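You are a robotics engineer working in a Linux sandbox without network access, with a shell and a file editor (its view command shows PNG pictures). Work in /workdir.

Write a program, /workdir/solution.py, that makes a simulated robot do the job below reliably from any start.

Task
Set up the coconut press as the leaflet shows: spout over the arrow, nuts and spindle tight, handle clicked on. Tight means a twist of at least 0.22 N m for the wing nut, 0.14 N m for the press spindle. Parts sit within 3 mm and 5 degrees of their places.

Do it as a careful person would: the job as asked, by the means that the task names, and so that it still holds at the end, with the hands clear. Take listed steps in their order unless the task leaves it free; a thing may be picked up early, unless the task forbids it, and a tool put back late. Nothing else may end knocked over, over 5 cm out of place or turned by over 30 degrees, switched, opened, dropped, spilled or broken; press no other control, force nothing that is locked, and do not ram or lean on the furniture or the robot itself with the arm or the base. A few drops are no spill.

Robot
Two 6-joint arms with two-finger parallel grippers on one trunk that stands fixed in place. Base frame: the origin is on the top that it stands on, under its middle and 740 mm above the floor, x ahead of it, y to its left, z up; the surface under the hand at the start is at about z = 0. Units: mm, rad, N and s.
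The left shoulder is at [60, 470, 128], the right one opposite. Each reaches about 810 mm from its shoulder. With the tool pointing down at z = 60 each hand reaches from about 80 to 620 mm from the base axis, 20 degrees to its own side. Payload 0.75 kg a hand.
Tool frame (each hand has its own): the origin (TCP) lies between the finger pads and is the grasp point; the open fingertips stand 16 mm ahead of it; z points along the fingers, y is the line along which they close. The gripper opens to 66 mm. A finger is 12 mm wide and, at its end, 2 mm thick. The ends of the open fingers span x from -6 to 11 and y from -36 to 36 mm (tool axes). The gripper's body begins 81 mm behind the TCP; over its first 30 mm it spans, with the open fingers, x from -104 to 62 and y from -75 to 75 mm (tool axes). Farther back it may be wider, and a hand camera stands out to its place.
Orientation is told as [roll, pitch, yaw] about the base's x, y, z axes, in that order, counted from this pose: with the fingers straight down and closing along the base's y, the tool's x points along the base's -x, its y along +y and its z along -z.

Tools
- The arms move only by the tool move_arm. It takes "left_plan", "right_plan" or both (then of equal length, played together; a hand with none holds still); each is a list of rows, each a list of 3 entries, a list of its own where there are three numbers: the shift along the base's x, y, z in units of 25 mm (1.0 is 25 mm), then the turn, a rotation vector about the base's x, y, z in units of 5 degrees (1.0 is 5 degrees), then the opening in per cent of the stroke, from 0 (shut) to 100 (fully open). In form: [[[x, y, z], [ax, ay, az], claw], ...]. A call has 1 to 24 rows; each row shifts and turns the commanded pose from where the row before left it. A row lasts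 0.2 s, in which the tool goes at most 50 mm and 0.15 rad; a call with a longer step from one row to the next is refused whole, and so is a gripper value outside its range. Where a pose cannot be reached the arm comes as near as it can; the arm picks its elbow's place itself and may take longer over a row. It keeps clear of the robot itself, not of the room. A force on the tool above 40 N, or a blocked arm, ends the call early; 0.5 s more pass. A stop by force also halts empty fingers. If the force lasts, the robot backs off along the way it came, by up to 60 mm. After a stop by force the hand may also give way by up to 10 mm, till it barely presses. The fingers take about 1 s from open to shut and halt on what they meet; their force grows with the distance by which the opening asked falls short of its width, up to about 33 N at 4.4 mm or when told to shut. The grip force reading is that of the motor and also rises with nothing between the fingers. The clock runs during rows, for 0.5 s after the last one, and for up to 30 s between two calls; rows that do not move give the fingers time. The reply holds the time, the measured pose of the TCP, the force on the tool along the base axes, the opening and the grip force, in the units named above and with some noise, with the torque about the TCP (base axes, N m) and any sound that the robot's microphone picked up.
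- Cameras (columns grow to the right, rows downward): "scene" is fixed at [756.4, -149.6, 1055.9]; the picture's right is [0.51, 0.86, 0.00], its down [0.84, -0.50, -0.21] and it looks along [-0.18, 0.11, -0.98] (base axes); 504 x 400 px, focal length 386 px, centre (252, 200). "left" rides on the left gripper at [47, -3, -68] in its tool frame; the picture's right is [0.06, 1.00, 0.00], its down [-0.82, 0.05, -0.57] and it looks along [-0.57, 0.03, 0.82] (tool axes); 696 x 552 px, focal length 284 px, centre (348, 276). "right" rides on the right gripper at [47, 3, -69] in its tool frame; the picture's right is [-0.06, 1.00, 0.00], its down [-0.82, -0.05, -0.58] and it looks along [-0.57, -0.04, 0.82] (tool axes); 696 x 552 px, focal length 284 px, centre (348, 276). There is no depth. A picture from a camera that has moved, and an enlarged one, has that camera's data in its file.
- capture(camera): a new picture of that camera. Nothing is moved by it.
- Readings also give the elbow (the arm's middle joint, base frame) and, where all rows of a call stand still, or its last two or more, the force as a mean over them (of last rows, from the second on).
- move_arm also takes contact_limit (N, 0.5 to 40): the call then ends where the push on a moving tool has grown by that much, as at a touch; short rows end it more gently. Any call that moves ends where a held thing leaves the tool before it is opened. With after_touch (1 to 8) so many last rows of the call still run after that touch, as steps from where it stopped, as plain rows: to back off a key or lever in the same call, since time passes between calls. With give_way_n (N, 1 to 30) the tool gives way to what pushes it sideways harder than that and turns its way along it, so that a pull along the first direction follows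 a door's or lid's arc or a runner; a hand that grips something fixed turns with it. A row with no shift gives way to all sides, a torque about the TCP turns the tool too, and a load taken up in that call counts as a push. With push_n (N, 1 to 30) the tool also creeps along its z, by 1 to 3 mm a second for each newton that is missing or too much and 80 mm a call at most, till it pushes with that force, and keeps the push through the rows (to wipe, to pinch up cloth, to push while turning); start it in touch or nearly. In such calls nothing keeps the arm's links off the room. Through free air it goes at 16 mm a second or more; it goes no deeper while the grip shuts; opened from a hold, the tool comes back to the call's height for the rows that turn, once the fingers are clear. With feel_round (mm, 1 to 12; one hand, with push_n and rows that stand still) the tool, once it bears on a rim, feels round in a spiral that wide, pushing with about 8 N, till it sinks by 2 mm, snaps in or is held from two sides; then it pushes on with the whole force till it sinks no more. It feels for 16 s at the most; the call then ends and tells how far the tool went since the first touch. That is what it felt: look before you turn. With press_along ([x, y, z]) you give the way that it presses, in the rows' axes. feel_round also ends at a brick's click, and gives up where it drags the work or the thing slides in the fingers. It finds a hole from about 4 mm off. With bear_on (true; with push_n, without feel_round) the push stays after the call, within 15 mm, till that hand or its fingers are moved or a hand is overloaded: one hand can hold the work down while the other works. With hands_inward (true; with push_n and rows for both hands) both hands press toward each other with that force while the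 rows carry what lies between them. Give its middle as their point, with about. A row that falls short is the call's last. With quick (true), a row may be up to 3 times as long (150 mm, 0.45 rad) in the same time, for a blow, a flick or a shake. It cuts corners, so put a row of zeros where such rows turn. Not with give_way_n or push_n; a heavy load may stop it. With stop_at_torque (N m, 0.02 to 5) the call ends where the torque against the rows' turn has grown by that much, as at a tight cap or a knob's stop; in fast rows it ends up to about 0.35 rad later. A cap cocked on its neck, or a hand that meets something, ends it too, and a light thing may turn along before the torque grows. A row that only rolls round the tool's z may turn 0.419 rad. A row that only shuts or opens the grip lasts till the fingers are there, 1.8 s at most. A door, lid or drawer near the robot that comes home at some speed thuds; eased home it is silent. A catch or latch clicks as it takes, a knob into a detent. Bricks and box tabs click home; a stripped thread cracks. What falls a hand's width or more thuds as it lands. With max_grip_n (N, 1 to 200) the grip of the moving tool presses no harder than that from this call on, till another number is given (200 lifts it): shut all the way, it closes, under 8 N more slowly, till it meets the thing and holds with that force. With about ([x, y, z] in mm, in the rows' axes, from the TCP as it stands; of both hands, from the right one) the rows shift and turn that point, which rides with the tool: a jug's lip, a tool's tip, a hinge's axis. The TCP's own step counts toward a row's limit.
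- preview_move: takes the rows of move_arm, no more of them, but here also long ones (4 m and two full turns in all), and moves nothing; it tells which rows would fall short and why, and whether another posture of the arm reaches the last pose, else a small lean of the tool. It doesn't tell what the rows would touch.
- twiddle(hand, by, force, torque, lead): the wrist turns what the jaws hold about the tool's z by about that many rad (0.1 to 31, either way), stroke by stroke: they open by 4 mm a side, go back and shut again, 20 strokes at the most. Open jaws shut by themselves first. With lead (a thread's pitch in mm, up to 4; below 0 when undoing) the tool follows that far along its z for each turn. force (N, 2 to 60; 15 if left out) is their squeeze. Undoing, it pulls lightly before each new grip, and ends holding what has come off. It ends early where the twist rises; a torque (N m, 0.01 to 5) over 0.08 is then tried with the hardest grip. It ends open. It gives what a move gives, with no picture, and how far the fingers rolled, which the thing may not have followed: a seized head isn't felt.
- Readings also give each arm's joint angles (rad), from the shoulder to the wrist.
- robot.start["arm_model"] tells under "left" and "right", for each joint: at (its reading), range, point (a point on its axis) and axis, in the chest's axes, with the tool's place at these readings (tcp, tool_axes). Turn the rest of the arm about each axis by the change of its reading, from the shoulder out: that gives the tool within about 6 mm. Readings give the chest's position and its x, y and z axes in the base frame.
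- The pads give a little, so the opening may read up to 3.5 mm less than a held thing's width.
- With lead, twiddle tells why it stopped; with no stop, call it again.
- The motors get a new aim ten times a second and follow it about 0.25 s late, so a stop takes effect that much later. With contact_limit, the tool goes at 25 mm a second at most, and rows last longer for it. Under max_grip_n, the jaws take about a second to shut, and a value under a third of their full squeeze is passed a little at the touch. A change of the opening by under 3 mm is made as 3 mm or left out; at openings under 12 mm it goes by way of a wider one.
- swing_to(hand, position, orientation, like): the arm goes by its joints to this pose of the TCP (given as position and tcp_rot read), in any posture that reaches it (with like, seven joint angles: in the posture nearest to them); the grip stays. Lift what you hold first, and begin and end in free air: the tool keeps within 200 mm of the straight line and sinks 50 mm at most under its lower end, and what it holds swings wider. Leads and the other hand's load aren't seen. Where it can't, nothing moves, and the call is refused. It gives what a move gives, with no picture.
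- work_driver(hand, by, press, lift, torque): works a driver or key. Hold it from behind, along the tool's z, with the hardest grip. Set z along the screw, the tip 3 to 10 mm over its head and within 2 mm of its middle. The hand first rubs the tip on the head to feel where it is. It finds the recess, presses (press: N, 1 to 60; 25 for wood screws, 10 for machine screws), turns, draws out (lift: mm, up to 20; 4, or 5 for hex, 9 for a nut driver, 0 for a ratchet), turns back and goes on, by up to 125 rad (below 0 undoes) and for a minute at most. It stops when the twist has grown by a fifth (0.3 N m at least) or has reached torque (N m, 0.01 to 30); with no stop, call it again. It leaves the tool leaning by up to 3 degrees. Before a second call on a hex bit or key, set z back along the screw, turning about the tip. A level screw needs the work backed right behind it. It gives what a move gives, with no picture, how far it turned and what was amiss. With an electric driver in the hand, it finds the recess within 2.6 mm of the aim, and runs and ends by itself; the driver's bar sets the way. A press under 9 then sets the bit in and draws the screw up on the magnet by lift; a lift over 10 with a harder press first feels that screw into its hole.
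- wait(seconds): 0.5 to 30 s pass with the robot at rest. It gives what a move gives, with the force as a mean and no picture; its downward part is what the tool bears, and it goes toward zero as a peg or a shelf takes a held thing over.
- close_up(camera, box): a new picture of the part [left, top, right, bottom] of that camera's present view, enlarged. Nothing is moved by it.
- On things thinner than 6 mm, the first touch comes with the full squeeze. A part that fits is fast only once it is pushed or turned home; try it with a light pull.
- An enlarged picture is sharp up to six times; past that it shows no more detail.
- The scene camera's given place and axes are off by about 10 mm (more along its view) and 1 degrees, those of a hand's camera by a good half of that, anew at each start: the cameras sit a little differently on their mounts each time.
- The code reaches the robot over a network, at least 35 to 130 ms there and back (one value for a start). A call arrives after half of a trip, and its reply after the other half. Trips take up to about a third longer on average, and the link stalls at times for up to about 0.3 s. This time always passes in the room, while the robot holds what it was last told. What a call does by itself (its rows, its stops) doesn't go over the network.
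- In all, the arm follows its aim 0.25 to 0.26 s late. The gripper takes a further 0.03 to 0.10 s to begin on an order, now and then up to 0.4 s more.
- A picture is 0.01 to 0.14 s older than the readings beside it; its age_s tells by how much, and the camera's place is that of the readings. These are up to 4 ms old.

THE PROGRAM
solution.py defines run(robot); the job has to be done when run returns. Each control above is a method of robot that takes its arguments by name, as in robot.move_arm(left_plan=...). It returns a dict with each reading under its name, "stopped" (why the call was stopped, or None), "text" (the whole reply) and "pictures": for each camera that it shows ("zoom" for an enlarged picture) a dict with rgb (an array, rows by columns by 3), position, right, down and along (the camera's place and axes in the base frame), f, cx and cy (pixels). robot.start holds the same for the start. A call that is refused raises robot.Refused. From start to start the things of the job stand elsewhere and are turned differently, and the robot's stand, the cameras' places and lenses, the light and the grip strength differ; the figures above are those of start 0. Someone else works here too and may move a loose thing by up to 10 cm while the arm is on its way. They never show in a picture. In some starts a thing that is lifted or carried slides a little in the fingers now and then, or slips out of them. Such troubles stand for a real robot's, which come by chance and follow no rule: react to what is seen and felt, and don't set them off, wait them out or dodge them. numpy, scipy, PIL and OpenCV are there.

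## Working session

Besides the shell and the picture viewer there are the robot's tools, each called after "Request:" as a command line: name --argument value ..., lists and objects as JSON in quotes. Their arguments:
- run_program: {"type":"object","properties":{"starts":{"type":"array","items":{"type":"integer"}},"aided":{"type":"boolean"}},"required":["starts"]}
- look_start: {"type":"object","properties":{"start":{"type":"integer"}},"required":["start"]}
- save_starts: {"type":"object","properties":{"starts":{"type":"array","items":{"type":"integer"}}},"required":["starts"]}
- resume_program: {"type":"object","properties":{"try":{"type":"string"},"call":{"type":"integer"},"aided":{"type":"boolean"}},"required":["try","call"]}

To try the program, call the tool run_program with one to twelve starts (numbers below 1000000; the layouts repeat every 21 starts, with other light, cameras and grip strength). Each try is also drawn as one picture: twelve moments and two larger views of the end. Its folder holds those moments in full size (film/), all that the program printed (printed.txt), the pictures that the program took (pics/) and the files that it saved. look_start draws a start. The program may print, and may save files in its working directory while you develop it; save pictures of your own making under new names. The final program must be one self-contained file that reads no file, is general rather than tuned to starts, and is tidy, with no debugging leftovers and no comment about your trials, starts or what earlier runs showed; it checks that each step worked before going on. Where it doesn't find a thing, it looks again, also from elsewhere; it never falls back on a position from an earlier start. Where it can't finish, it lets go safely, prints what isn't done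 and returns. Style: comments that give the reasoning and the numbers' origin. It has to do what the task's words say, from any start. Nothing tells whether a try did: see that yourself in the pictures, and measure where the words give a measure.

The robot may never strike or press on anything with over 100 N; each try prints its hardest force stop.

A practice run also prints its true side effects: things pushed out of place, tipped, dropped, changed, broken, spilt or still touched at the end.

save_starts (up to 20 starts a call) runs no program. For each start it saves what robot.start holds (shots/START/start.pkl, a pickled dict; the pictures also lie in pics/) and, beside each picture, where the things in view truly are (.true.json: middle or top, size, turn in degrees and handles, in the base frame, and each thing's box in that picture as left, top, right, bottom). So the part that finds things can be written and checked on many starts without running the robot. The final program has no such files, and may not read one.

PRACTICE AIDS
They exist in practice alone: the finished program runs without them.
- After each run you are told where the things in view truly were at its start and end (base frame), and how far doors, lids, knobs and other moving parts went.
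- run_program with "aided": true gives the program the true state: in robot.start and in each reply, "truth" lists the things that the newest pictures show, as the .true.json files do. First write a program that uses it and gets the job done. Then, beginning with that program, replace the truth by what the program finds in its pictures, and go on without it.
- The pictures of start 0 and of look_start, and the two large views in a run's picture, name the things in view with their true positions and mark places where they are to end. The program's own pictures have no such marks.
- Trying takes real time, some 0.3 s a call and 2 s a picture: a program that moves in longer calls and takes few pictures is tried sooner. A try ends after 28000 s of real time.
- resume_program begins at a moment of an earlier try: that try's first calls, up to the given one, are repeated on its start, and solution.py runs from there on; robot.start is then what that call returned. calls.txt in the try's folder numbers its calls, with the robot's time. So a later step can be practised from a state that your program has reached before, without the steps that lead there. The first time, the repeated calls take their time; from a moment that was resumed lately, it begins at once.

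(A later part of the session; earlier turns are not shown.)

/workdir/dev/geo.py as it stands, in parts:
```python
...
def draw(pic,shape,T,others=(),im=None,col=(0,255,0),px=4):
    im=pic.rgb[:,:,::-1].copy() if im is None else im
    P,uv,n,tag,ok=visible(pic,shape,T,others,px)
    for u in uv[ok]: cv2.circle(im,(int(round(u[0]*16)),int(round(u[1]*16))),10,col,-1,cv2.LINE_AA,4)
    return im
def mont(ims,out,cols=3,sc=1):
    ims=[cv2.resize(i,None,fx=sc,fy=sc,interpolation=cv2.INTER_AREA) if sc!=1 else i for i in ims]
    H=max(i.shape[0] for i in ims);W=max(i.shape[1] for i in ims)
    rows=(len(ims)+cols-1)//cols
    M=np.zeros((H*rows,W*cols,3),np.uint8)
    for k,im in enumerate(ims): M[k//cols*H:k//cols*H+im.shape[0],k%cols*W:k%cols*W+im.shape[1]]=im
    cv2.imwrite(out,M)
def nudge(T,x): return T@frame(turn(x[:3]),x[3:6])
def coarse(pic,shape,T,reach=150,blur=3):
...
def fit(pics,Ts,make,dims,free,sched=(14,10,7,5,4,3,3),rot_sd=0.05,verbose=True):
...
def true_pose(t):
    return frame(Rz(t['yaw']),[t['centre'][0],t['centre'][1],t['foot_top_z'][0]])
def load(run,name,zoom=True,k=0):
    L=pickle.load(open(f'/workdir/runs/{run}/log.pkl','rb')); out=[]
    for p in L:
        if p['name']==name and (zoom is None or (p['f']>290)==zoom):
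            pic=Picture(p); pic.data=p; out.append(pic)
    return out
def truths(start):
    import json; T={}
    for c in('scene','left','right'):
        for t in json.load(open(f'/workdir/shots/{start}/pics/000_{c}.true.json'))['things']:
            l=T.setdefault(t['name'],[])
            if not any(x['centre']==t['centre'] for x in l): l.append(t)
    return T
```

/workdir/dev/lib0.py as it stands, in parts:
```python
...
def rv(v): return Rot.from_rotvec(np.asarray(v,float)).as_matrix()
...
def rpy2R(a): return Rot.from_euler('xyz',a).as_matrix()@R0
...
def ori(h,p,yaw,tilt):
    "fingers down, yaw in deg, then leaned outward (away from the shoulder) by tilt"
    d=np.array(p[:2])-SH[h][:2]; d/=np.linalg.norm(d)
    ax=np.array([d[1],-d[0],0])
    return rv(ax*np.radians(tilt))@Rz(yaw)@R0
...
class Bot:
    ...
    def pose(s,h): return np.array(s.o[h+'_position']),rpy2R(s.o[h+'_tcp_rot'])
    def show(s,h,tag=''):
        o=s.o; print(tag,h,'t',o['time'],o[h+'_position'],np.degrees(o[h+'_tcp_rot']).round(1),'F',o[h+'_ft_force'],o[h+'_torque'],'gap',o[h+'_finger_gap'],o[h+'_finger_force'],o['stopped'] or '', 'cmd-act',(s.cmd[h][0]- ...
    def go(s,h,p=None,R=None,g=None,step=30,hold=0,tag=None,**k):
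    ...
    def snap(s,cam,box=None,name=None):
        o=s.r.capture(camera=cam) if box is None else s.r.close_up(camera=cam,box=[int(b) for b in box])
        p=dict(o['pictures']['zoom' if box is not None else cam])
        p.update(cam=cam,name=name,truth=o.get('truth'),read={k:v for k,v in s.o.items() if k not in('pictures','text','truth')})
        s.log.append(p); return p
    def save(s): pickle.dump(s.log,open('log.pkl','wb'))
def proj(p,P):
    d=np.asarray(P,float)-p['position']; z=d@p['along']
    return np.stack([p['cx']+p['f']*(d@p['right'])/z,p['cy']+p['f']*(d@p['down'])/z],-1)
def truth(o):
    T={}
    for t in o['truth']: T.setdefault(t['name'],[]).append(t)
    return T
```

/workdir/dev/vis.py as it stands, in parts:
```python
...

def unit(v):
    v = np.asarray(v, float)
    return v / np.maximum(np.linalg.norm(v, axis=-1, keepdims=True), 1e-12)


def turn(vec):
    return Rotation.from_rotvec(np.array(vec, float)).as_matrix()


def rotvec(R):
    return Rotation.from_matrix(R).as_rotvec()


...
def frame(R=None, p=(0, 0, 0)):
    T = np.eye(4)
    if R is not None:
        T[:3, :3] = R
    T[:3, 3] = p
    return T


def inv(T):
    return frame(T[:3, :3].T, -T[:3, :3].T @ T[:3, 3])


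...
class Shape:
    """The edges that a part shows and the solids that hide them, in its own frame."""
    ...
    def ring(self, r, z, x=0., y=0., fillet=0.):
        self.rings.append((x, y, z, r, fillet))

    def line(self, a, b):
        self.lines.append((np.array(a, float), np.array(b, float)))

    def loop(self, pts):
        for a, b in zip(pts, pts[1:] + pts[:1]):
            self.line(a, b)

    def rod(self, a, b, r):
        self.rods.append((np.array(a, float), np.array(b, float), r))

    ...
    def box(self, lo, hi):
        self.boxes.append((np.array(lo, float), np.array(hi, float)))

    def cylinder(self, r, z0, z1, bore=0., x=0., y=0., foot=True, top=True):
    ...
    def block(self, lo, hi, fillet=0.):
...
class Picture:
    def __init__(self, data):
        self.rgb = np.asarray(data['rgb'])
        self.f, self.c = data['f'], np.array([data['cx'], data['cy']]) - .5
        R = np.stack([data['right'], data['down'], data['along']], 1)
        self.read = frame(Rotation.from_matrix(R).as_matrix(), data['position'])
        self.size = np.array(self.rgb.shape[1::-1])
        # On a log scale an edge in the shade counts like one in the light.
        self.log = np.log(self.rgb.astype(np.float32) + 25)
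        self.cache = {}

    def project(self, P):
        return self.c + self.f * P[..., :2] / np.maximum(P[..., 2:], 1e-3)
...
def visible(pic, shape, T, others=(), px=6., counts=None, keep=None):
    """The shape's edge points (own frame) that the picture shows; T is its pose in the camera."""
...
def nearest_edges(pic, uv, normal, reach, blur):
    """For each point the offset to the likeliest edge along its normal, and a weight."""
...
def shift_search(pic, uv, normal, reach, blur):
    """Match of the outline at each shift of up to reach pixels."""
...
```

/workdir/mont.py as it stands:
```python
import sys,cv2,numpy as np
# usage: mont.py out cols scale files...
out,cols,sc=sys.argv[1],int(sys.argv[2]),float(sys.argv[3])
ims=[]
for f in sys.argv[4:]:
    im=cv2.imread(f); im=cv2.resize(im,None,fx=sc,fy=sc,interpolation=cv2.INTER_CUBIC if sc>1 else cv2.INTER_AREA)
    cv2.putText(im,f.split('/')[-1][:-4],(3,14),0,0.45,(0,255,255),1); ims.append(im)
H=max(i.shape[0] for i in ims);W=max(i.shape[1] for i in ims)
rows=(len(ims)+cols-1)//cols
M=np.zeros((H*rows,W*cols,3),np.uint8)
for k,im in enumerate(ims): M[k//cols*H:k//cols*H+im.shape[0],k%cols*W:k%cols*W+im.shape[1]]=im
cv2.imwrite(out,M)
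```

View /workdir/tmp/a.png

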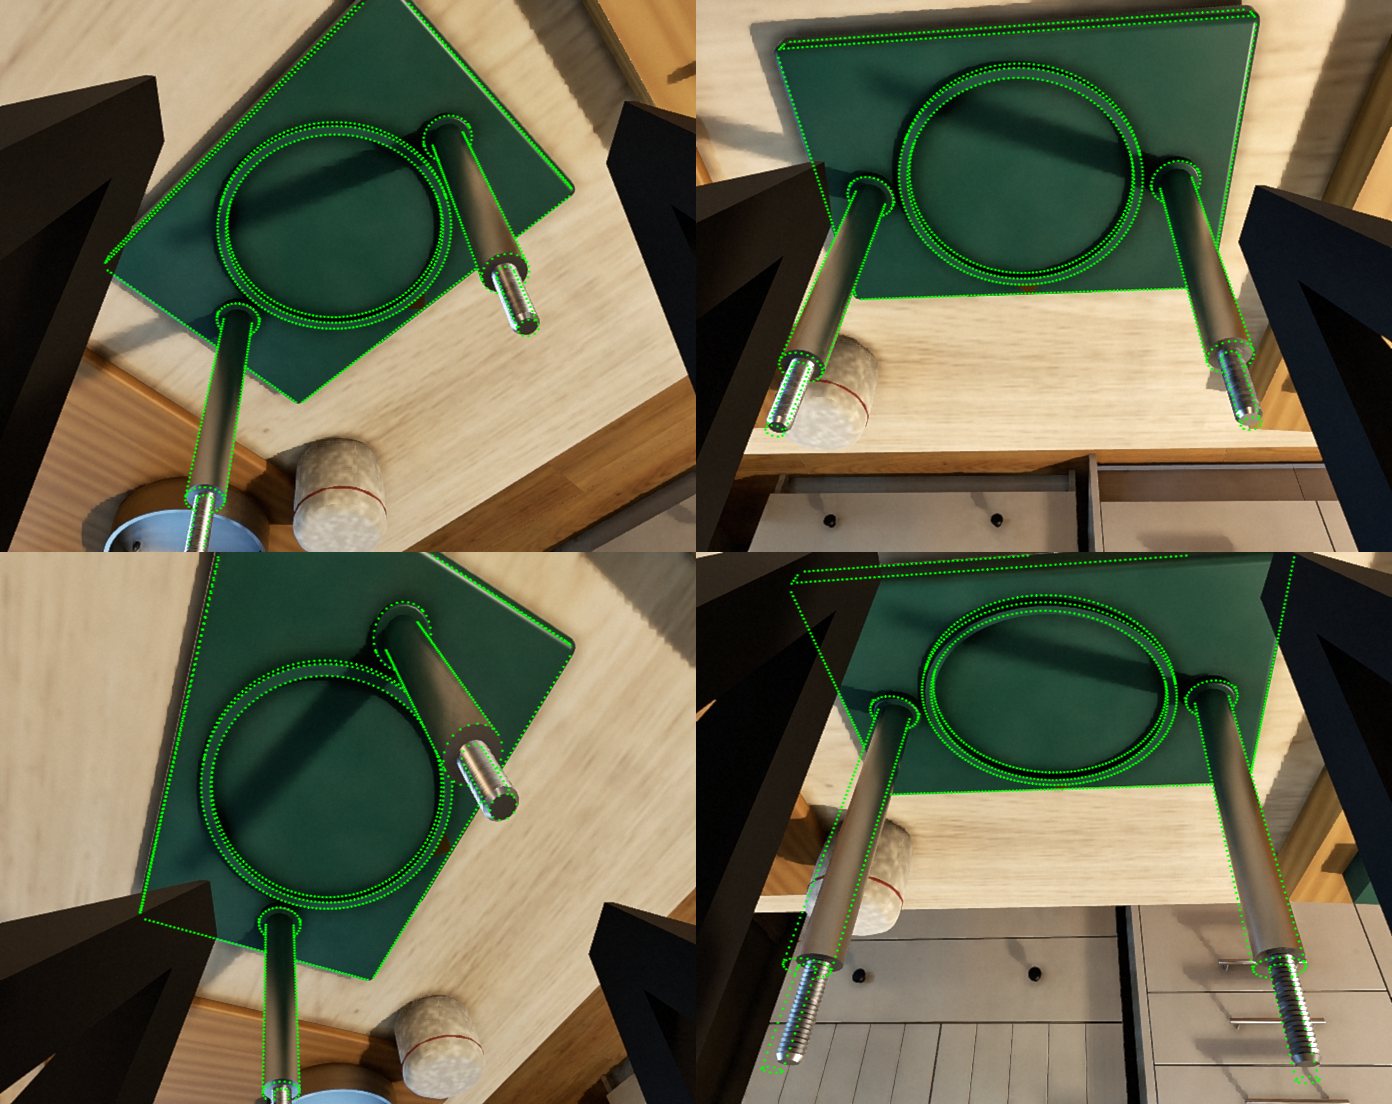

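```bash
cd /workdir/dev; cat > g1.py <<'E'
from geo import *
def make(d):
    s=Shape()
    s.block((-100,-70,0),(100,70,d['h']),d['fil'])
    s.cylinder(d['ro'],d['h'],d['rz'],bore=d['ri']); s.ring(d['ri'],d['h'])
    for x in(-d['px'],d['px']):
        s.cylinder(d['pr'],d['cz'],d['sz'],x=x,foot=False)
        s.cylinder(d['cr'],d['h'],d['cz'],x=x,foot=False)
        s.cylinder(d['sr'],d['sz'],d['tz']-1.5,x=x,top=False); s.ring(d['tr'],d['tz'],x=x)
    return s
pics=load('007_start0','coconut press base'); W=true_pose(truths(0)['coconut press base'][0])
for px in (71,72,73):
  dims=dict(h=12,fil=2.,ro=57.5,ri=53.5,rz=17,px=px,pr=8,sz=132,cz=16,cr=11,sr=4,tz=160,tr=2.7)
  Ts=[]
  for p in pics:
    C=p.read.copy(); C[:3,:3]=turn(np.radians([5.6,0.2,-3.9]))@C[:3,:3]; C[:3,3]+=[3.4,2,4]
    sc,T=coarse(p,make(dims),inv(C)@W,40); Ts.append(T)
  Ts,dims=fit(pics,Ts,make,dims,[],sched=(14,14,10,10,7,5),verbose=False)
  Ts,dims=fit(pics,Ts,make,dims,[k for k in dims if k not in('tz','fil','sr','pr')],sched=(7,7,5,5,4,3,3),verbose=False)
  Ts,dims=fit(pics,Ts,make,dims,list(dims),sched=(4,3,3,3,3))
  for p,T in zip(pics,Ts):
    C=W@inv(T); print(C[:3,3]-p.read[:3,3],np.degrees(rotvec(C[:3,:3]@p.read[:3,:3].T)))
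  if px==72: mont([draw(p,make(dims),T) for p,T in zip(pics,Ts)][2:],'/workdir/tmp/a.png',2)
E
time python3 g1.py
```

```text
h=15.45(0.19)  fil=3.63(0.10)  ro=57.28(0.02)  ri=53.24(0.02)  rz=20.46(0.16)  px=72.55(0.03)  pr=7.42(0.02)  sz=130.92(0.18)  cz=16.01(0.24)  cr=11.12(0.07)  sr=4.06(0.03)  tz=159.15(0.23)  tr=2.69(0.13)
[(0.86, 0.45), (0.63, 0.63), (0.85, 0.51), (0.77, 0.4)]
[4.62 0.54 4.03] [ 5.    0.55 -3.85]
[6.69 3.4  0.91] [ 5.45 -0.06 -3.82]
[3.12 1.29 2.05] [ 5.78 -0.07 -3.93]
[ 6.04  3.59 -0.33] [ 5.58 -0.68 -4.99]
h=11.63(0.21)  fil=3.45(0.10)  ro=57.23(0.03)  ri=53.19(0.03)  rz=16.57(0.19)  px=72.39(0.04)  pr=7.39(0.02)  sz=132.75(0.24)  cz=16.45(0.24)  cr=11.14(0.06)  sr=4.07(0.03)  tz=160.06(0.24)  tr=3.04(0.17)
[(0.79, 0.45), (0.81, 0.39), (0.83, 0.53), (0.58, 0.61)]
[ 4.37  0.3  -0.29] [ 4.99  0.51 -3.78]
[ 5.27  2.6  -4.32] [ 5.66 -0.42 -3.84]
[ 3.97  0.53 -1.37] [ 5.95  0.1  -4.  ]
[ 5.54 -1.92  8.99] [ 6.51  1.21 -3.67]
h=11.74(0.21)  fil=2.30(0.09)  ro=58.24(0.02)  ri=54.12(0.02)  rz=16.66(0.19)  px=73.62(0.03)  pr=7.51(0.02)  sz=129.22(0.21)  cz=16.41(0.22)  cr=11.24(0.06)  sr=4.11(0.03)  tz=159.55(0.26)  tr=1.26(0.15)
[(0.89, 0.5), (0.88, 0.51), (0.83, 0.53), (0.75, 0.43)]
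[3.02 1.81 5.62] [ 5.09  0.7  -3.76]
[3.34 2.88 0.81] [ 5.65 -0.25 -3.83]
[2.42 2.62 2.8 ] [ 5.88  0.04 -3.9 ]
[ 3.19  3.16 -0.52] [ 5.68 -0.56 -4.85]
real	0m7.738s
user	0m12.312s
sys	0m0.108s
```

View /workdir/tmp/a.png

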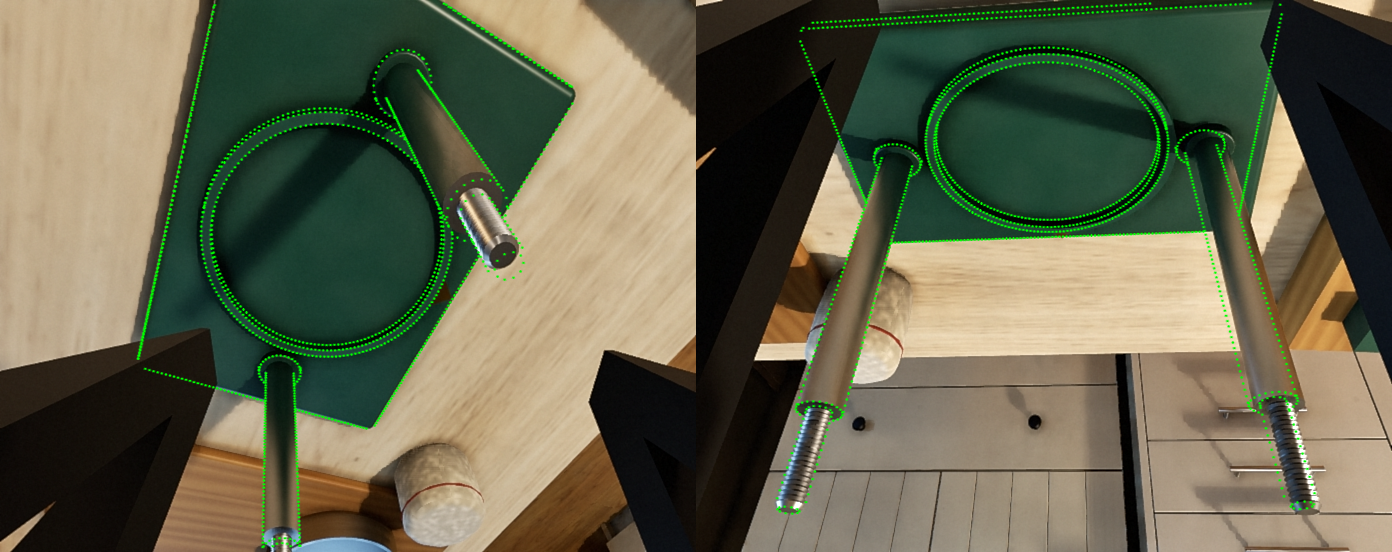

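```bash
cd /workdir/dev; cat >> geo.py <<'E'
def quality(pic,shape,T):
    P,uv,n,tag,ok=visible(pic,shape,T,px=4)
    off,w=nearest_edges(pic,uv[ok],n[ok],4,1.)
    return float((w*np.exp(-off**2/2)).mean())
def restart(pic,make,dims,T,n=12,sd=(1.5,2.),seed=0):
    rng=np.random.default_rng(seed); shape=make(dims); best=(quality(pic,shape,T),T)
    for k in range(n):
        T1=nudge(best[1],np.r_[rng.normal(0,np.radians(sd[0]),3),0,0,0]); T1[:3,3]*=1+rng.normal(0,0.015)
        P,uv,nn,tag,ok=visible(pic,shape,T1,px=10)
        sc,d=shift_search(pic,uv[ok],nn[ok],24,2)
        c=uv[ok].mean(0); a=unit(np.r_[(c-pic.c)/pic.f,1]); b=unit(np.r_[(c+d-pic.c)/pic.f,1])
        T1=frame(turn(np.cross(a,b)))@T1
        T1=fit([pic],[T1],make,dims,[],sched=(14,10,7,5,4,3),verbose=False)[0][0]
        q=quality(pic,shape,T1)
        if q>best[0]: best=(q,T1)
    return best[1]
def solve(name,make,dims,free,k=0,err=(5.6,0.2,-3.9),run='007_start0',start=0,W=None,rounds=2,out='a',sel=None,rot_sd=0.05):
    pics=load(run,name); pics=pics if sel is None else [pics[i] for i in sel]
    W=true_pose(truths(start)[name][k]) if W is None else W
    Ts=[]
    for p in pics:
        C=p.read.copy(); C[:3,:3]=turn(np.radians(err))@C[:3,:3]
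        sc,T=coarse(p,make(dims),inv(C)@W,250,4); Ts.append(T)
    for r in range(rounds):
        Ts=[restart(p,make,dims,T,8,seed=r) for p,T in zip(pics,Ts)]
        Ts,dims=fit(pics,Ts,make,dims,free,sched=(20,14,10,7,5,4,3,3) if r==0 else (7,5,4,3,3),verbose=r==rounds-1,rot_sd=rot_sd)
    for p,T in zip(pics,Ts):
        C=W@inv(T); print('  ',C[:3,3]-p.read[:3,3],np.degrees(rotvec(C[:3,:3]@p.read[:3,:3].T)))
    return [draw(p,make(dims),T) for p,T in zip(pics,Ts)],dims
E
cat > g2.py <<'E'
from geo import *
ims=[]
def base(d):
    s=Shape()
    s.block((-100,-70,0),(100,70,d['h']),d['fil'])
    s.cylinder(d['ro'],d['h'],d['rz'],bore=d['ri']); s.ring(d['ri'],d['h'])
    for x in(-d['px'],d['px']):
        s.cylinder(d['pr'],d['cz'],d['sz'],x=x,foot=False)
        s.cylinder(d['cr'],d['h'],d['cz'],x=x,foot=False)
        s.cylinder(d['sr'],d['sz'],d['tz']-1.5,x=x,top=False); s.ring(d['tr'],d['tz'],x=x)
    return s
d=dict(h=12,fil=3.,ro=57.5,ri=53.5,rz=17,px=73,pr=7.5,sz=130,cz=16,cr=11,sr=4,tz=160,tr=2.6)
i,d=solve('coconut press base',base,d,[k for k in d if k!='tr'],rounds=3); ims+=i[1:]
def beam(d):
    s=Shape(); s.block((-88,-15,0),(88,15,d['h']))
    s.cylinder(d['ro'],d['h'],d['t'],bore=d['ri'])
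    for x in(-d['px'],d['px']): s.ring(d['hr'],d['h'],x=x)
    return s
d=dict(h=18,t=24,ro=13,ri=8,px=73,hr=4.5)
i,d=solve('cross beam',beam,d,[k for k in d]); ims+=i
def handle(d):
    s=Shape(); s.block((-12,-12,0),(12,12,16)); q=d['q']
    s.loop([(q,q,16),(-q,q,16),(-q,-q,16),(q,-q,16)])
    s.block((d['x0'],-d['w'],d['z0']),(60,d['w'],d['z1']),d['fil']); s.block((-60,-d['w'],d['z0']),(-d['x0'],d['w'],d['z1']),d['fil'])
    return s
d=dict(q=5.3,x0=12,w=9,z0=0,z1=14,fil=3)
i,d=solve('red press handle',handle,d,[k for k in d]); ims+=i
def nut(d):
    s=Shape(); s.cylinder(9,0,d['h'],bore=d['ri']); t=d['t']
    pr=[(d['x0'],d['z0']),(d['x1'],d['z1']),(19,d['z2']),(d['x3'],22),(d['x4'],d['h'])]
    for sg in(1,-1):
        for y in(-t,t):
            for a,b in zip(pr,pr[1:]): s.line((sg*a[0],y,a[1]),(sg*b[0],y,b[1]))
        for a in pr[1:4]: s.line((sg*a[0],-t,a[1]),(sg*a[0],t,a[1]))
    return s
d=dict(h=11,ri=4.2,t=2,x0=8.5,z0=2,x1=17,z1=10,z2=22,x3=14,x4=7.5)
i,d=solve('wing nut',nut,d,[k for k in d if k!='z2'],k=1); ims+=i
mont(ims,'/workdir/tmp/a.png',4,0.7)
E
time python3 g2.py
```

```text
h=17.60(0.14)  fil=8.66(0.09)  ro=57.48(0.02)  ri=53.42(0.02)  rz=17.63(0.14)  px=72.73(0.03)  pr=7.46(0.02)  sz=128.43(0.15)  cz=16.61(0.23)  cr=10.66(0.08)  sr=4.08(0.03)  tz=160.47(0.28)
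[(0.88, 0.57), (0.83, 0.42), (0.84, 0.42), (0.68, 0.42)]
   [3.59 1.04 1.57] [ 4.96  0.41 -3.82]
   [ 4.27  2.81 -2.65] [ 5.63 -0.52 -3.84]
   [2.69 1.36 0.28] [ 5.85 -0.08 -3.85]
   [ 5.61  3.82 -2.48] [ 5.59 -0.65 -5.05]
h=22.35(0.12)  t=28.30(0.14)  ro=13.95(0.02)  ri=8.42(0.02)  px=73.64(0.41)  hr=3.67(0.40)
[(0.59, 0.38), (0.9, 0.43)]
   [ 9.05 -3.26 29.46] [ 5.2   7.89 -5.03]
   [ 3.28 -3.16  5.55] [ 5.47  2.11 -4.6 ]
q=5.44(0.03)  x0=12.03(0.03)  w=8.96(0.02)  z0=-1.04(0.18)  z1=12.97(0.09)  fil=1.82(0.10)
[(0.68, 0.43), (0.62, 0.51)]
   [-11.85  -3.71 -11.71] [ 5.38 -5.4  -4.27]
   [ -6.62   3.91 -10.08] [ 4.37 -5.33 -5.09]
h=11.04(0.03)  ri=4.32(0.01)  t=2.03(0.01)  x0=10.86(0.42)  z0=0.14(0.58)  x1=19.05(0.03)  z1=11.85(0.08)  x3=13.00(0.02)  x4=6.96(0.03)
[(0.62, 0.44), (0.67, 0.49), (0.67, 0.55)]
   [ 5.88 -3.04  6.05] [ 4.48  2.84 -5.26]
   [ 4.86 -3.83  5.85] [ 4.64  2.72 -4.71]
   [4.86 0.03 0.62] [ 4.27  3.22 -4.78]
real	0m19.745s
user	0m21.198s
sys	0m0.273s
```

View /workdir/tmp/a.png

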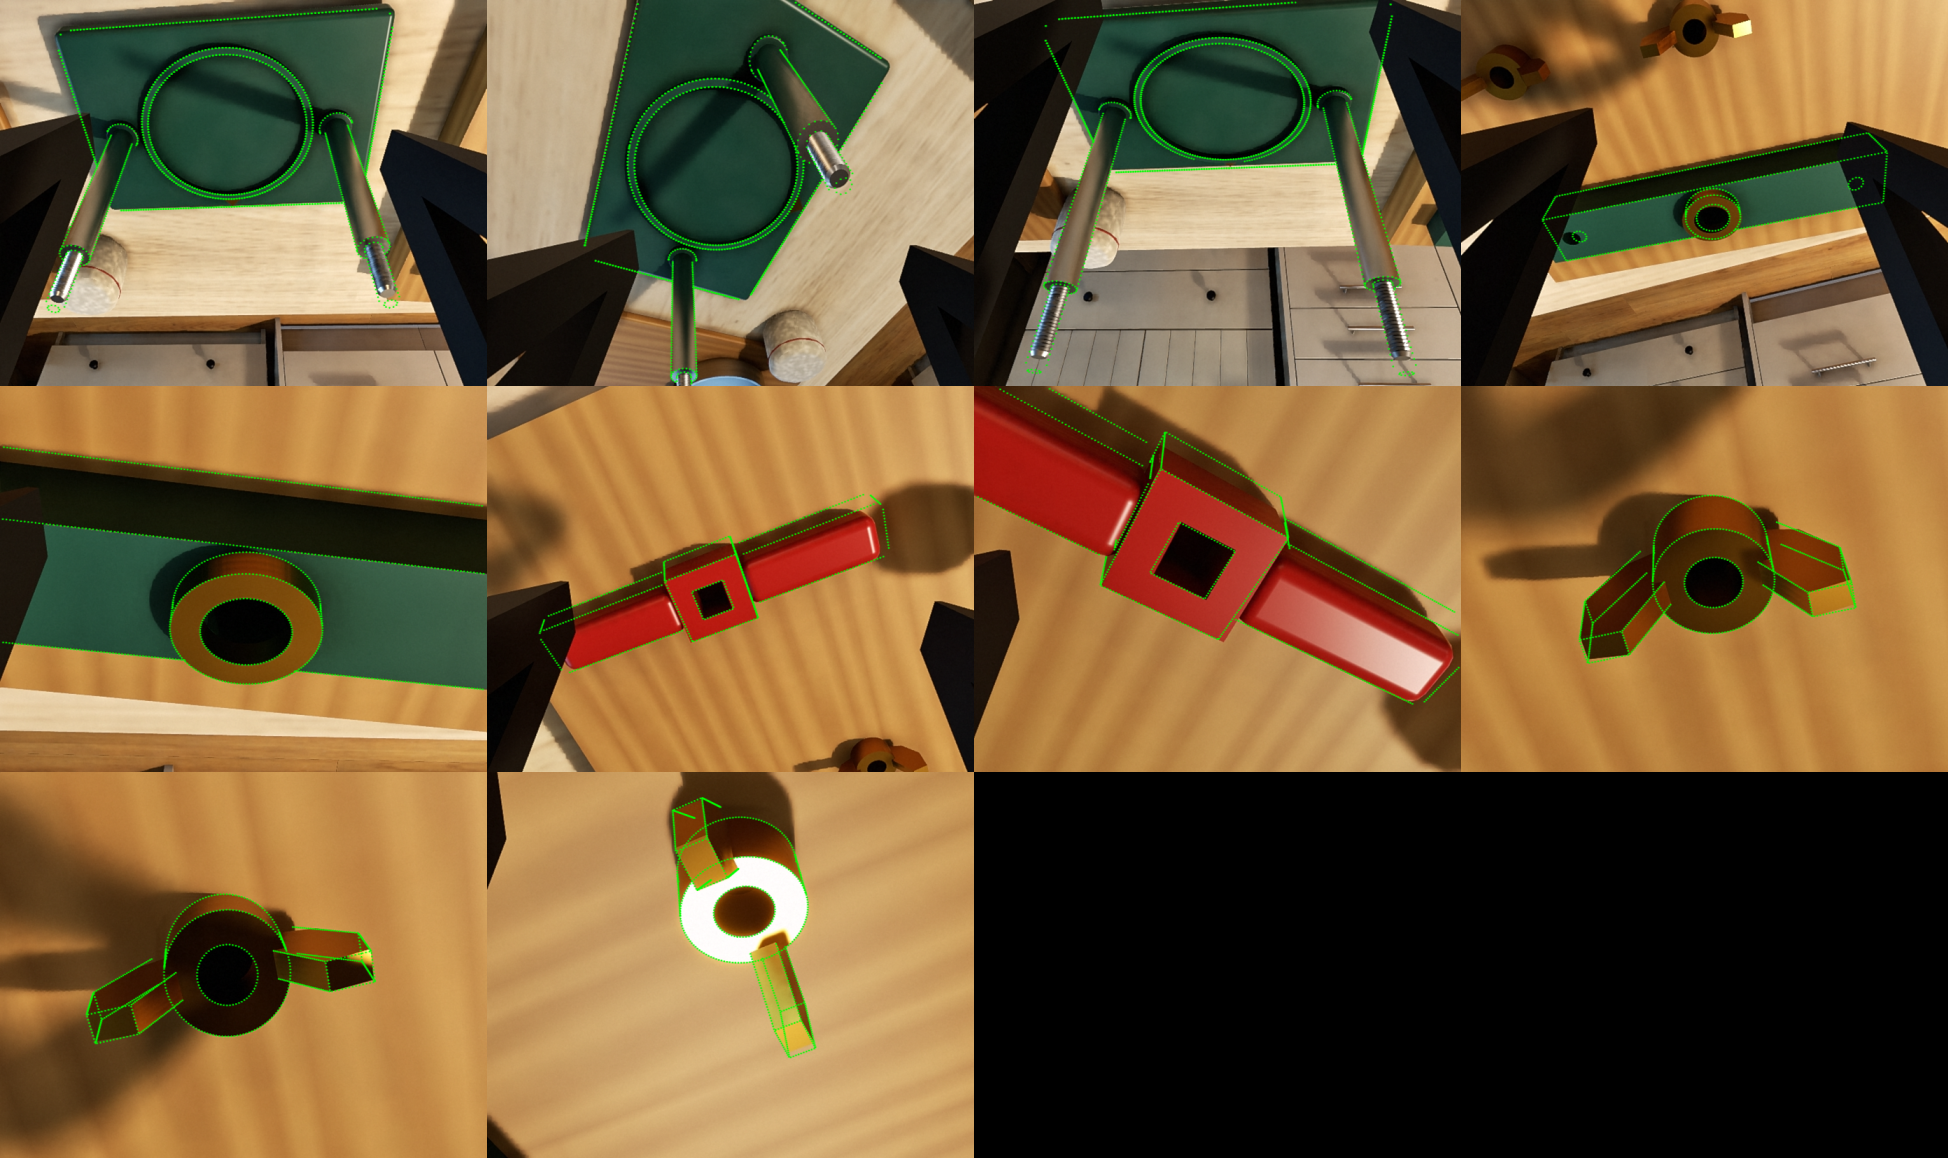

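```bash
cd /workdir; cat > dev/t3.py <<'E'
def run(robot):
    b=Bot(robot); T=truth(robot.start)
    def at(p,z): return np.array([p[0],p[1],z],float)
    def zoom(h,P,size,name,p=None):
        pp,R=b.pose(h)
        p0=robot.start['pictures'][h]; ps,Rs=np.array(robot.start[h+'_position']),rpy2R(robot.start[h+'_tcp_rot'])
        M=R@Rs.T; E=rv(np.radians(err[h]))
        p=dict(p0,position=pp+M@(p0['position']-ps),right=E@M@p0['right'],down=E@M@p0['down'],along=E@M@p0['along'])
        uv=proj(p,P); d=(P-p['position'])@p['along']; r=max(58,size*0.6*p['f']/d+15)
        r=min(r,340); uv=np.clip(uv,[r,r*0.793],[696-r,552-r*0.793])
        b.snap(h,[uv[0]-r,uv[1]-r*.793,uv[0]+r,uv[1]+r*.793],name=name)
    err={'left':[5,1,-4],'right':[0,0,0]}
    def goto(h,p,yaw,tilt):
        b.go(h,p,ori(h,p,yaw,tilt),hold=3)
    h='left'
    beam=np.array(T['cross beam'][0]['centre']); sp=np.array(T['press spindle'][0]['centre']); hd=np.array(T['red press handle'][0]['centre'])
    goto(h,[470,300,200],0,0)
    goto(h,[640,310,150],-6,20); zoom(h,beam,176,'cross beam')
    goto(h,[600,310,130],84,10); zoom(h,beam,176,'cross beam')
    goto(h,[530,370,130],-6,0)
    goto(h,[520,330,130],-50,0); zoom(h,beam,176,'cross beam')
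    goto(h,[470,290,130],-6,0); zoom(h,hd,120,'red press handle')
    goto(h,[380,340,130],-6,0)
    goto(h,[360,400,60],-10,35); zoom(h,at(sp,60),80,'press spindle'); zoom(h,hd,120,'red press handle')
    goto(h,[380,340,130],-6,0)
    goto(h,[380,200,150],-45,20)
    goto(h,[370,180,60],-45,40); zoom(h,np.array([500,50,80.]),220,'coconut press base'); zoom(h,np.array([500,122,10.]),50,'basefoot'); zoom(h,np.array([500,122,145.]),50,'basetop')
    goto(h,[380,200,220],-45,10)
    B=np.array([500,50,60.])
    for p,yaw,tilt in (([420,110,230],-45,0),([420,110,230],-45,15),([470,80,250],-45,30),([400,60,220],0,10),([440,0,220],50,25),([500,130,230],-90,20),([440,160,260],-60,0),([380,150,300],-45,10),([540,140,215],-130,15),([480,140,210],-90,5),([380,130,210],-30,-10),([450,100,215],-45,10)):
        goto(h,p,yaw,tilt); b.snap(h,name='cal')
    goto(h,[350,300,250],0,0)
    h='right'
    goto(h,[400,-150,220],45,0)
    for p,yaw,tilt in (([400,-50,220],45,10),([440,-20,220],45,30),([360,0,220],10,10),([480,-80,230],90,20),([420,-100,280],60,10),([380,-80,200],50,-5),([530,-110,200],120,15)):
        goto(h,p,yaw,tilt); b.snap(h,name='cal')
    goto(h,[480,-230,160],20,0)
    goto(h,[470,-230,50],20,35); zoom(h,np.array(T['drip pan'][0]['centre']),130,'drip pan'); zoom(h,np.array(T['pressing plate'][0]['centre']),64,'pressing plate')
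    goto(h,[540,-230,160],20,0)
    goto(h,[600,-260,90],100,20); zoom(h,np.array(T['drip pan'][0]['centre']),150,'drip pan')
    goto(h,[540,-230,160],20,0)
    for g in (100,70,40,15,0):
        b.go(h,g=g,hold=6); b.snap(h,name='fingers'); b.show(h)
    b.save()
E
cat dev/lib0.py dev/t3.py > solution.py
```

```text
(no output)
```

Request:
run_program --starts '[0]' --aided true

```text
start 0: the program ran to its end; ended at 115 s after 79 calls; force stops 0; side effects: none; picture: runs/008_start0/film.png
truly, at the start (base frame, mm): coconut press base middle [500.0, 50.0, 80.0], turned 90.0 degrees; drip pan middle [614.0, -185.0, 23.0], turned 90.0 degrees; pierced basket middle [363.0, -310.0, 40.0], turned 53.0 degrees; grated coconut bundle middle [635.0, -81.0, 28.0], turned 158.0 degrees; pressing plate middle [571.0, -330.0, 28.0], turned -142.0 degrees; cross beam middle [639.0, 299.0, 41.0], turned 84.0 degrees; wing nut middle [553.0, 243.0, 40.0], turned 84.0 degrees; wing nut middle [561.0, 318.0, 40.0], turned 84.0 degrees; press spindle middle [489.0, 396.0, 49.0], turned 84.0 degrees; red press handle middle [457.0, 289.0, 37.0], turned 84.0 degrees; coconut press leaflet middle [186.0, 49.0, 133.0], turned 89.0 degrees; press parts rack middle [542.0, 330.0, 15.0], turned 84.0 degrees; press parts board middle [544.0, -240.0, 5.0], turned 90.0 degrees
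truly, at the end (base frame, mm): coconut press base middle [500.0, 50.0, 80.0], turned 90.0 degrees; drip pan middle [614.0, -185.0, 23.0], turned 90.0 degrees; pierced basket middle [363.0, -310.0, 40.0], turned 53.0 degrees; grated coconut bundle middle [635.0, -81.0, 28.0], turned 158.0 degrees; pressing plate middle [489.0, -280.0, 28.0], turned -142.0 degrees; cross beam middle [639.0, 299.0, 41.0], turned 84.0 degrees; wing nut middle [553.0, 243.0, 40.0], turned 84.0 degrees; wing nut middle [561.0, 318.0, 40.0], turned 84.0 degrees; press spindle middle [489.0, 396.0, 49.0], turned 84.0 degrees; red press handle middle [457.0, 289.0, 37.0], turned 84.0 degrees; press parts board middle [544.0, -240.0, 5.0], turned 90.0 degrees; press parts rack middle [542.0, 330.0, 15.0], turned 84.0 degrees; coconut press leaflet middle [186.0, 49.0, 133.0], turned 89.0 degrees
 right t 106.0 [539.7, -231.9, 156.3] [ 0.8  0.6 20.2] F [-4.0, -1.5, -1.2] [-0.01, -0.04, 0.06] gap 65.9 0.1  cmd-act [0.3 1.9 3.7]
 right t 108.3 [541.1, -231.0, 156.5] [ 0.9  0.3 20.3] F [3.0, 1.0, 1.5] [0.0, 0.01, 0.05] gap 46.0 0.1  cmd-act [-1.1  1.   3.5]
 right t 110.5 [540.8, -231.1, 156.4] [ 0.9  0.4 20.3] F [-1.7, -1.7, 0.5] [-0.01, -0.03, 0.06] gap 26.1 0.0  cmd-act [-0.8  1.1  3.6]
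 right t 112.8 [540.6, -231.2, 156.3] [ 0.9  0.5 20.3] F [-2.0, -0.6, 0.3] [-0.01, -0.03, 0.02] gap 10.1 0.1  cmd-act [-0.6  1.2  3.7]
 right t 115.1 [540.2, -231.3, 156.3] [ 0.8  0.6 20.3] F [-2.2, -1.0, 0.2] [0.01, -0.06, 0.02] gap 0.0 26.1  cmd-act [-0.2  1.3  3.7]
```

```bash
cd /workdir; d=$(ls -d runs/* | tail -1); python3 mont.py tmp/a.png 4 0.7 $(ls $d/pics/*zoom.png | head -12)
```

```text
(no output)
```

View /workdir/tmp/a.png

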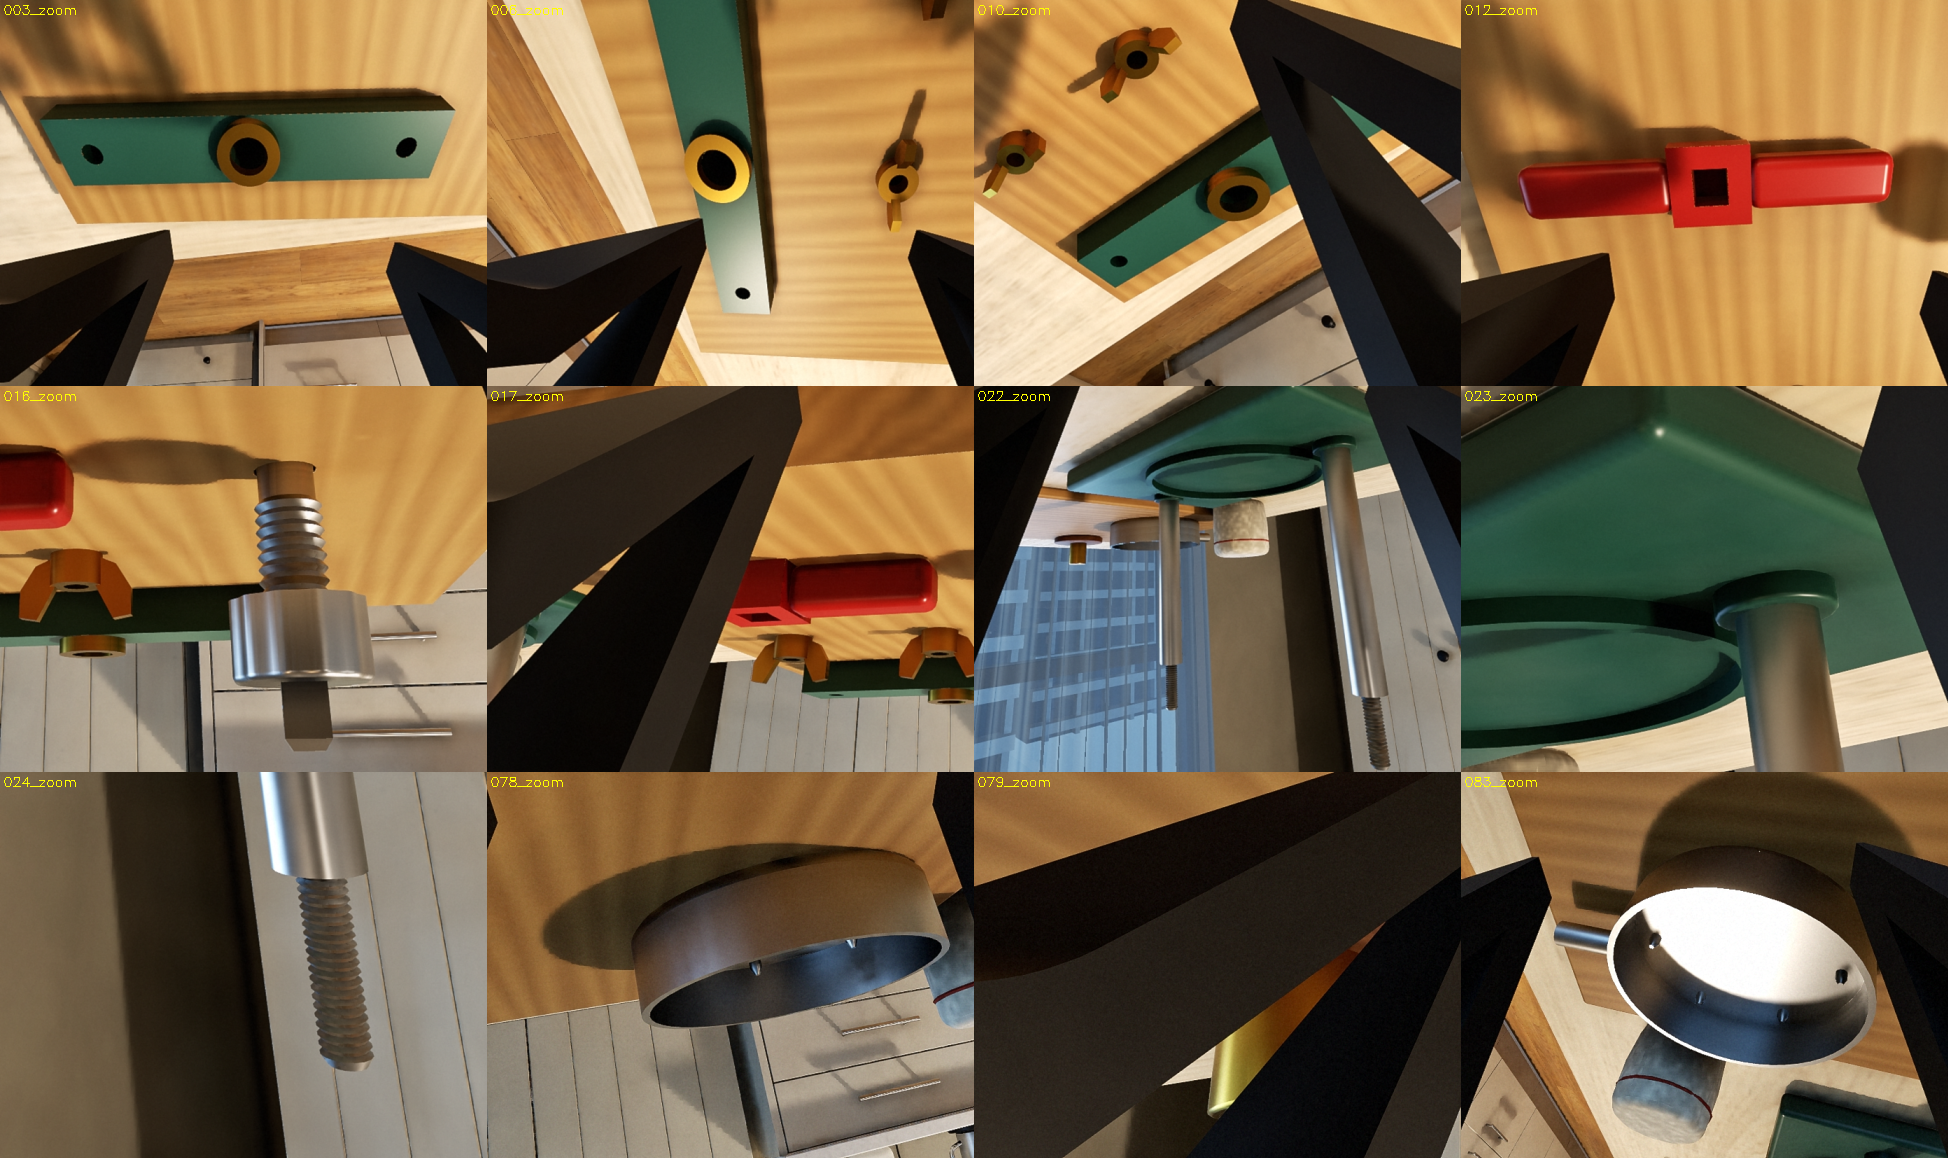

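```bash
cd /workdir
cd dev; python3 - <<'E'
s=open('vis.py').read()
s=s.replace("""        self.log = np.log(self.rgb.astype(np.float32) + 25)
""","""        log = np.log(self.rgb.astype(np.float32) + 25)
        grey = log.mean(2, keepdims=True)
        self.log = LUMA * grey + CHROMA * (log - grey)
""").replace("def unit(v):","LUMA, CHROMA = .7, 2.\n\n\ndef unit(v):")
open('vis.py','w').write(s)
s=open('geo.py').read()
s=s.replace("pics=load(run,name); pics","pics=load('007_start0',name)+load('008_start0',name); pics")
open('geo.py','w').write(s)
E
cat > g2.py <<'E'
from geo import *
ims=[]
def beam(d):
    s=Shape(); h=d['h']; s.box((-88,-15,0),(88,15,h)); s.loop([(88,15,h),(-88,15,h),(-88,-15,h),(88,-15,h)])
    s.cylinder(d['ro'],d['h'],d['t'],bore=d['ri'])
    for x in(-d['px'],d['px']): s.ring(d['hr'],d['h'],x=x)
    return s
d=dict(h=18,t=24,ro=13.5,ri=8,px=73,hr=4.5)
i,d=solve('cross beam',beam,d,[k for k in d if k!='t'],err=(5,2,-4.5),sel=[1,2,3,4]); ims+=i[1:3]
def handle(d):
    s=Shape(); s.box((-12,-12,0),(12,12,16)); q=d['q']
    for r in(q,12): s.loop([(r,r,16),(-r,r,16),(-r,-r,16),(r,-r,16)])
    s.block((d['x0'],-d['w'],d['z0']),(60,d['w'],d['z1']),d['fil']); s.block((-60,-d['w'],d['z0']),(-d['x0'],d['w'],d['z1']),d['fil'])
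    return s
d=dict(q=5.3,x0=12,w=9,z0=1,z1=15,fil=3)
i,d=solve('red press handle',handle,d,[k for k in d],err=(5,2,-4.5),sel=[0,1,2]); ims+=i[1:]
def spindle(d):
    s=Shape(); q=d['q']; t=d['qt']
    s.cylinder(d['R'],d['c0'],d['c1']-1,top=False); s.ring(d['R'],d['c1'],fillet=1.)
    s.block((-q,-q,d['c1']),(q,q,d['z2'])); s.loop([(t,t,88),(-t,t,88),(-t,-t,88),(t,-t,88)]); s.box((-t,-t,80),(t,t,88))
    s.cylinder(d['r'],24,d['t0'],top=False,foot=False); s.cylinder(d['rt'],d['t0'],d['c0'],top=False)
    s.ring(d['hole'],24)
    return s
d=dict(q=5,qt=3.5,R=15.7,c0=56,c1=74,z2=85,r=6.5,t0=33,rt=7.6,hole=7)
i,d=solve('press spindle',spindle,d,[k for k in d if k!='q'],err=(5,2,-4.5),rot_sd=0.02); ims+=i
def plate(d):
    s=Shape(); s.cylinder(32,1,d['h']-1,top=False,foot=False); s.ring(32,d['h'],fillet=d['f'])
    s.cylinder(d['r'],d['h'],35,top=False); s.ring(d['r'],36,fillet=1.); return s
d=dict(h=8,r=11,f=1.)
i,d=solve('pressing plate',plate,d,['h','r'],err=(0,0,0),sel=[0,1]); ims+=i[:1]
def pan(d):
    s=Shape(); s.cylinder(52,0,26,bore=d['ri']); s.ring(d['ri'],d['fl'])
    s.rod((0,-52,d['sz']),(0,-81,d['sz']),d['sr'])
    for k in range(6):
        a=np.radians(60*k+d['a']); s.cylinder(d['pr'],d['fl'],d['ph'],x=d['pc']*np.cos(a),y=d['pc']*np.sin(a),top=False)
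    return s
d=dict(ri=49.5,fl=3,sz=12,sr=5,a=30,pr=2,ph=9,pc=39)
t=truths(0)['drip pan'][0]; W=true_pose(t); W[0,3]-=14.5
i,d=solve('drip pan',pan,d,[k for k in d if k!='ph'],err=(0,0,0),W=W); ims+=[i[0],i[3],i[4]]
mont(ims,'/workdir/tmp/a.png',4,0.7)
E
time python3 g2.py
```

```text
h=17.92(0.03)  ro=14.02(0.02)  ri=8.43(0.02)  px=72.04(0.09)  hr=4.37(0.06)
[(0.95, 0.37), (0.97, 0.32), (0.96, 0.48), (0.71, 0.39)]
   [ 3.13 -2.91  2.5 ] [ 5.4   2.43 -4.72]
   [ 1.33 -3.91  1.94] [ 5.63  2.18 -3.89]
   [ 3.08 -0.96 -1.51] [ 4.67  3.28 -4.28]
   [ 4.32 -3.73  5.82] [ 4.18  2.31 -5.08]
q=5.24(0.03)  x0=11.99(0.05)  w=8.53(0.03)  z0=-0.28(0.26)  z1=15.40(0.17)  fil=3.68(0.19)
[(0.65, 0.29), (0.69, 0.45), (0.6, 0.77)]
   [-7.27 -1.98 18.8 ] [ 5.13 -0.32 -4.78]
   [-12.04   5.02 -18.58] [ 4.17 -9.62 -4.88]
   [20.87 -3.27 11.32] [ 5.12  7.95 -4.41]
qt=3.42(0.02)  R=15.73(0.02)  c0=55.97(0.04)  c1=73.90(0.03)  z2=85.50(0.03)  r=6.88(0.04)  t0=33.38(0.05)  rt=8.10(0.02)  hole=7.58(0.03)
[(0.75, 0.5), (0.74, 0.61), (0.71, 0.74), (0.8, 0.48)]
   [ 7.02 -2.07  6.12] [ 4.25  3.22 -5.72]
   [ 4.34 -0.26 -0.17] [ 5.32  2.75 -5.56]
   [ 4.67 -5.1   7.81] [ 5.14  2.85 -4.81]
   [ 3.66 -0.84  1.05] [ 5.37  2.57 -7.21]
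h=7.51(0.07)  r=11.16(0.01)
[(0.81, 0.6), (0.82, 0.55)]
   [-0.49  4.03  2.39] [ 3.    1.55 -4.3 ]
   [-1.34 -2.76 -0.06] [ 3.27  1.53 -1.6 ]
ri=49.33(0.01)  fl=4.02(0.04)  sz=12.21(0.19)  sr=5.39(0.04)  a=29.89(0.09)  pr=2.46(0.02)  pc=39.74(0.03)
[(0.76, 0.4), (0.8, 0.4), (0.55, 0.49), (0.73, 0.43), (0.67, 0.41)]
   [ 0.14  2.43 -0.17] [ 3.18  1.81 -3.66]
   [ 0.5   2.27 -0.25] [ 3.52  1.92 -3.84]
   [-5.54 -3.17 -4.31] [ 3.8   1.79 -4.11]
   [2.26 3.23 0.28] [ 3.18  1.95 -5.5 ]
   [-5.39 -6.62 -6.04] [ 4.    1.91 -4.07]
real	0m27.247s
user	0m22.887s
sys	0m0.553s
```

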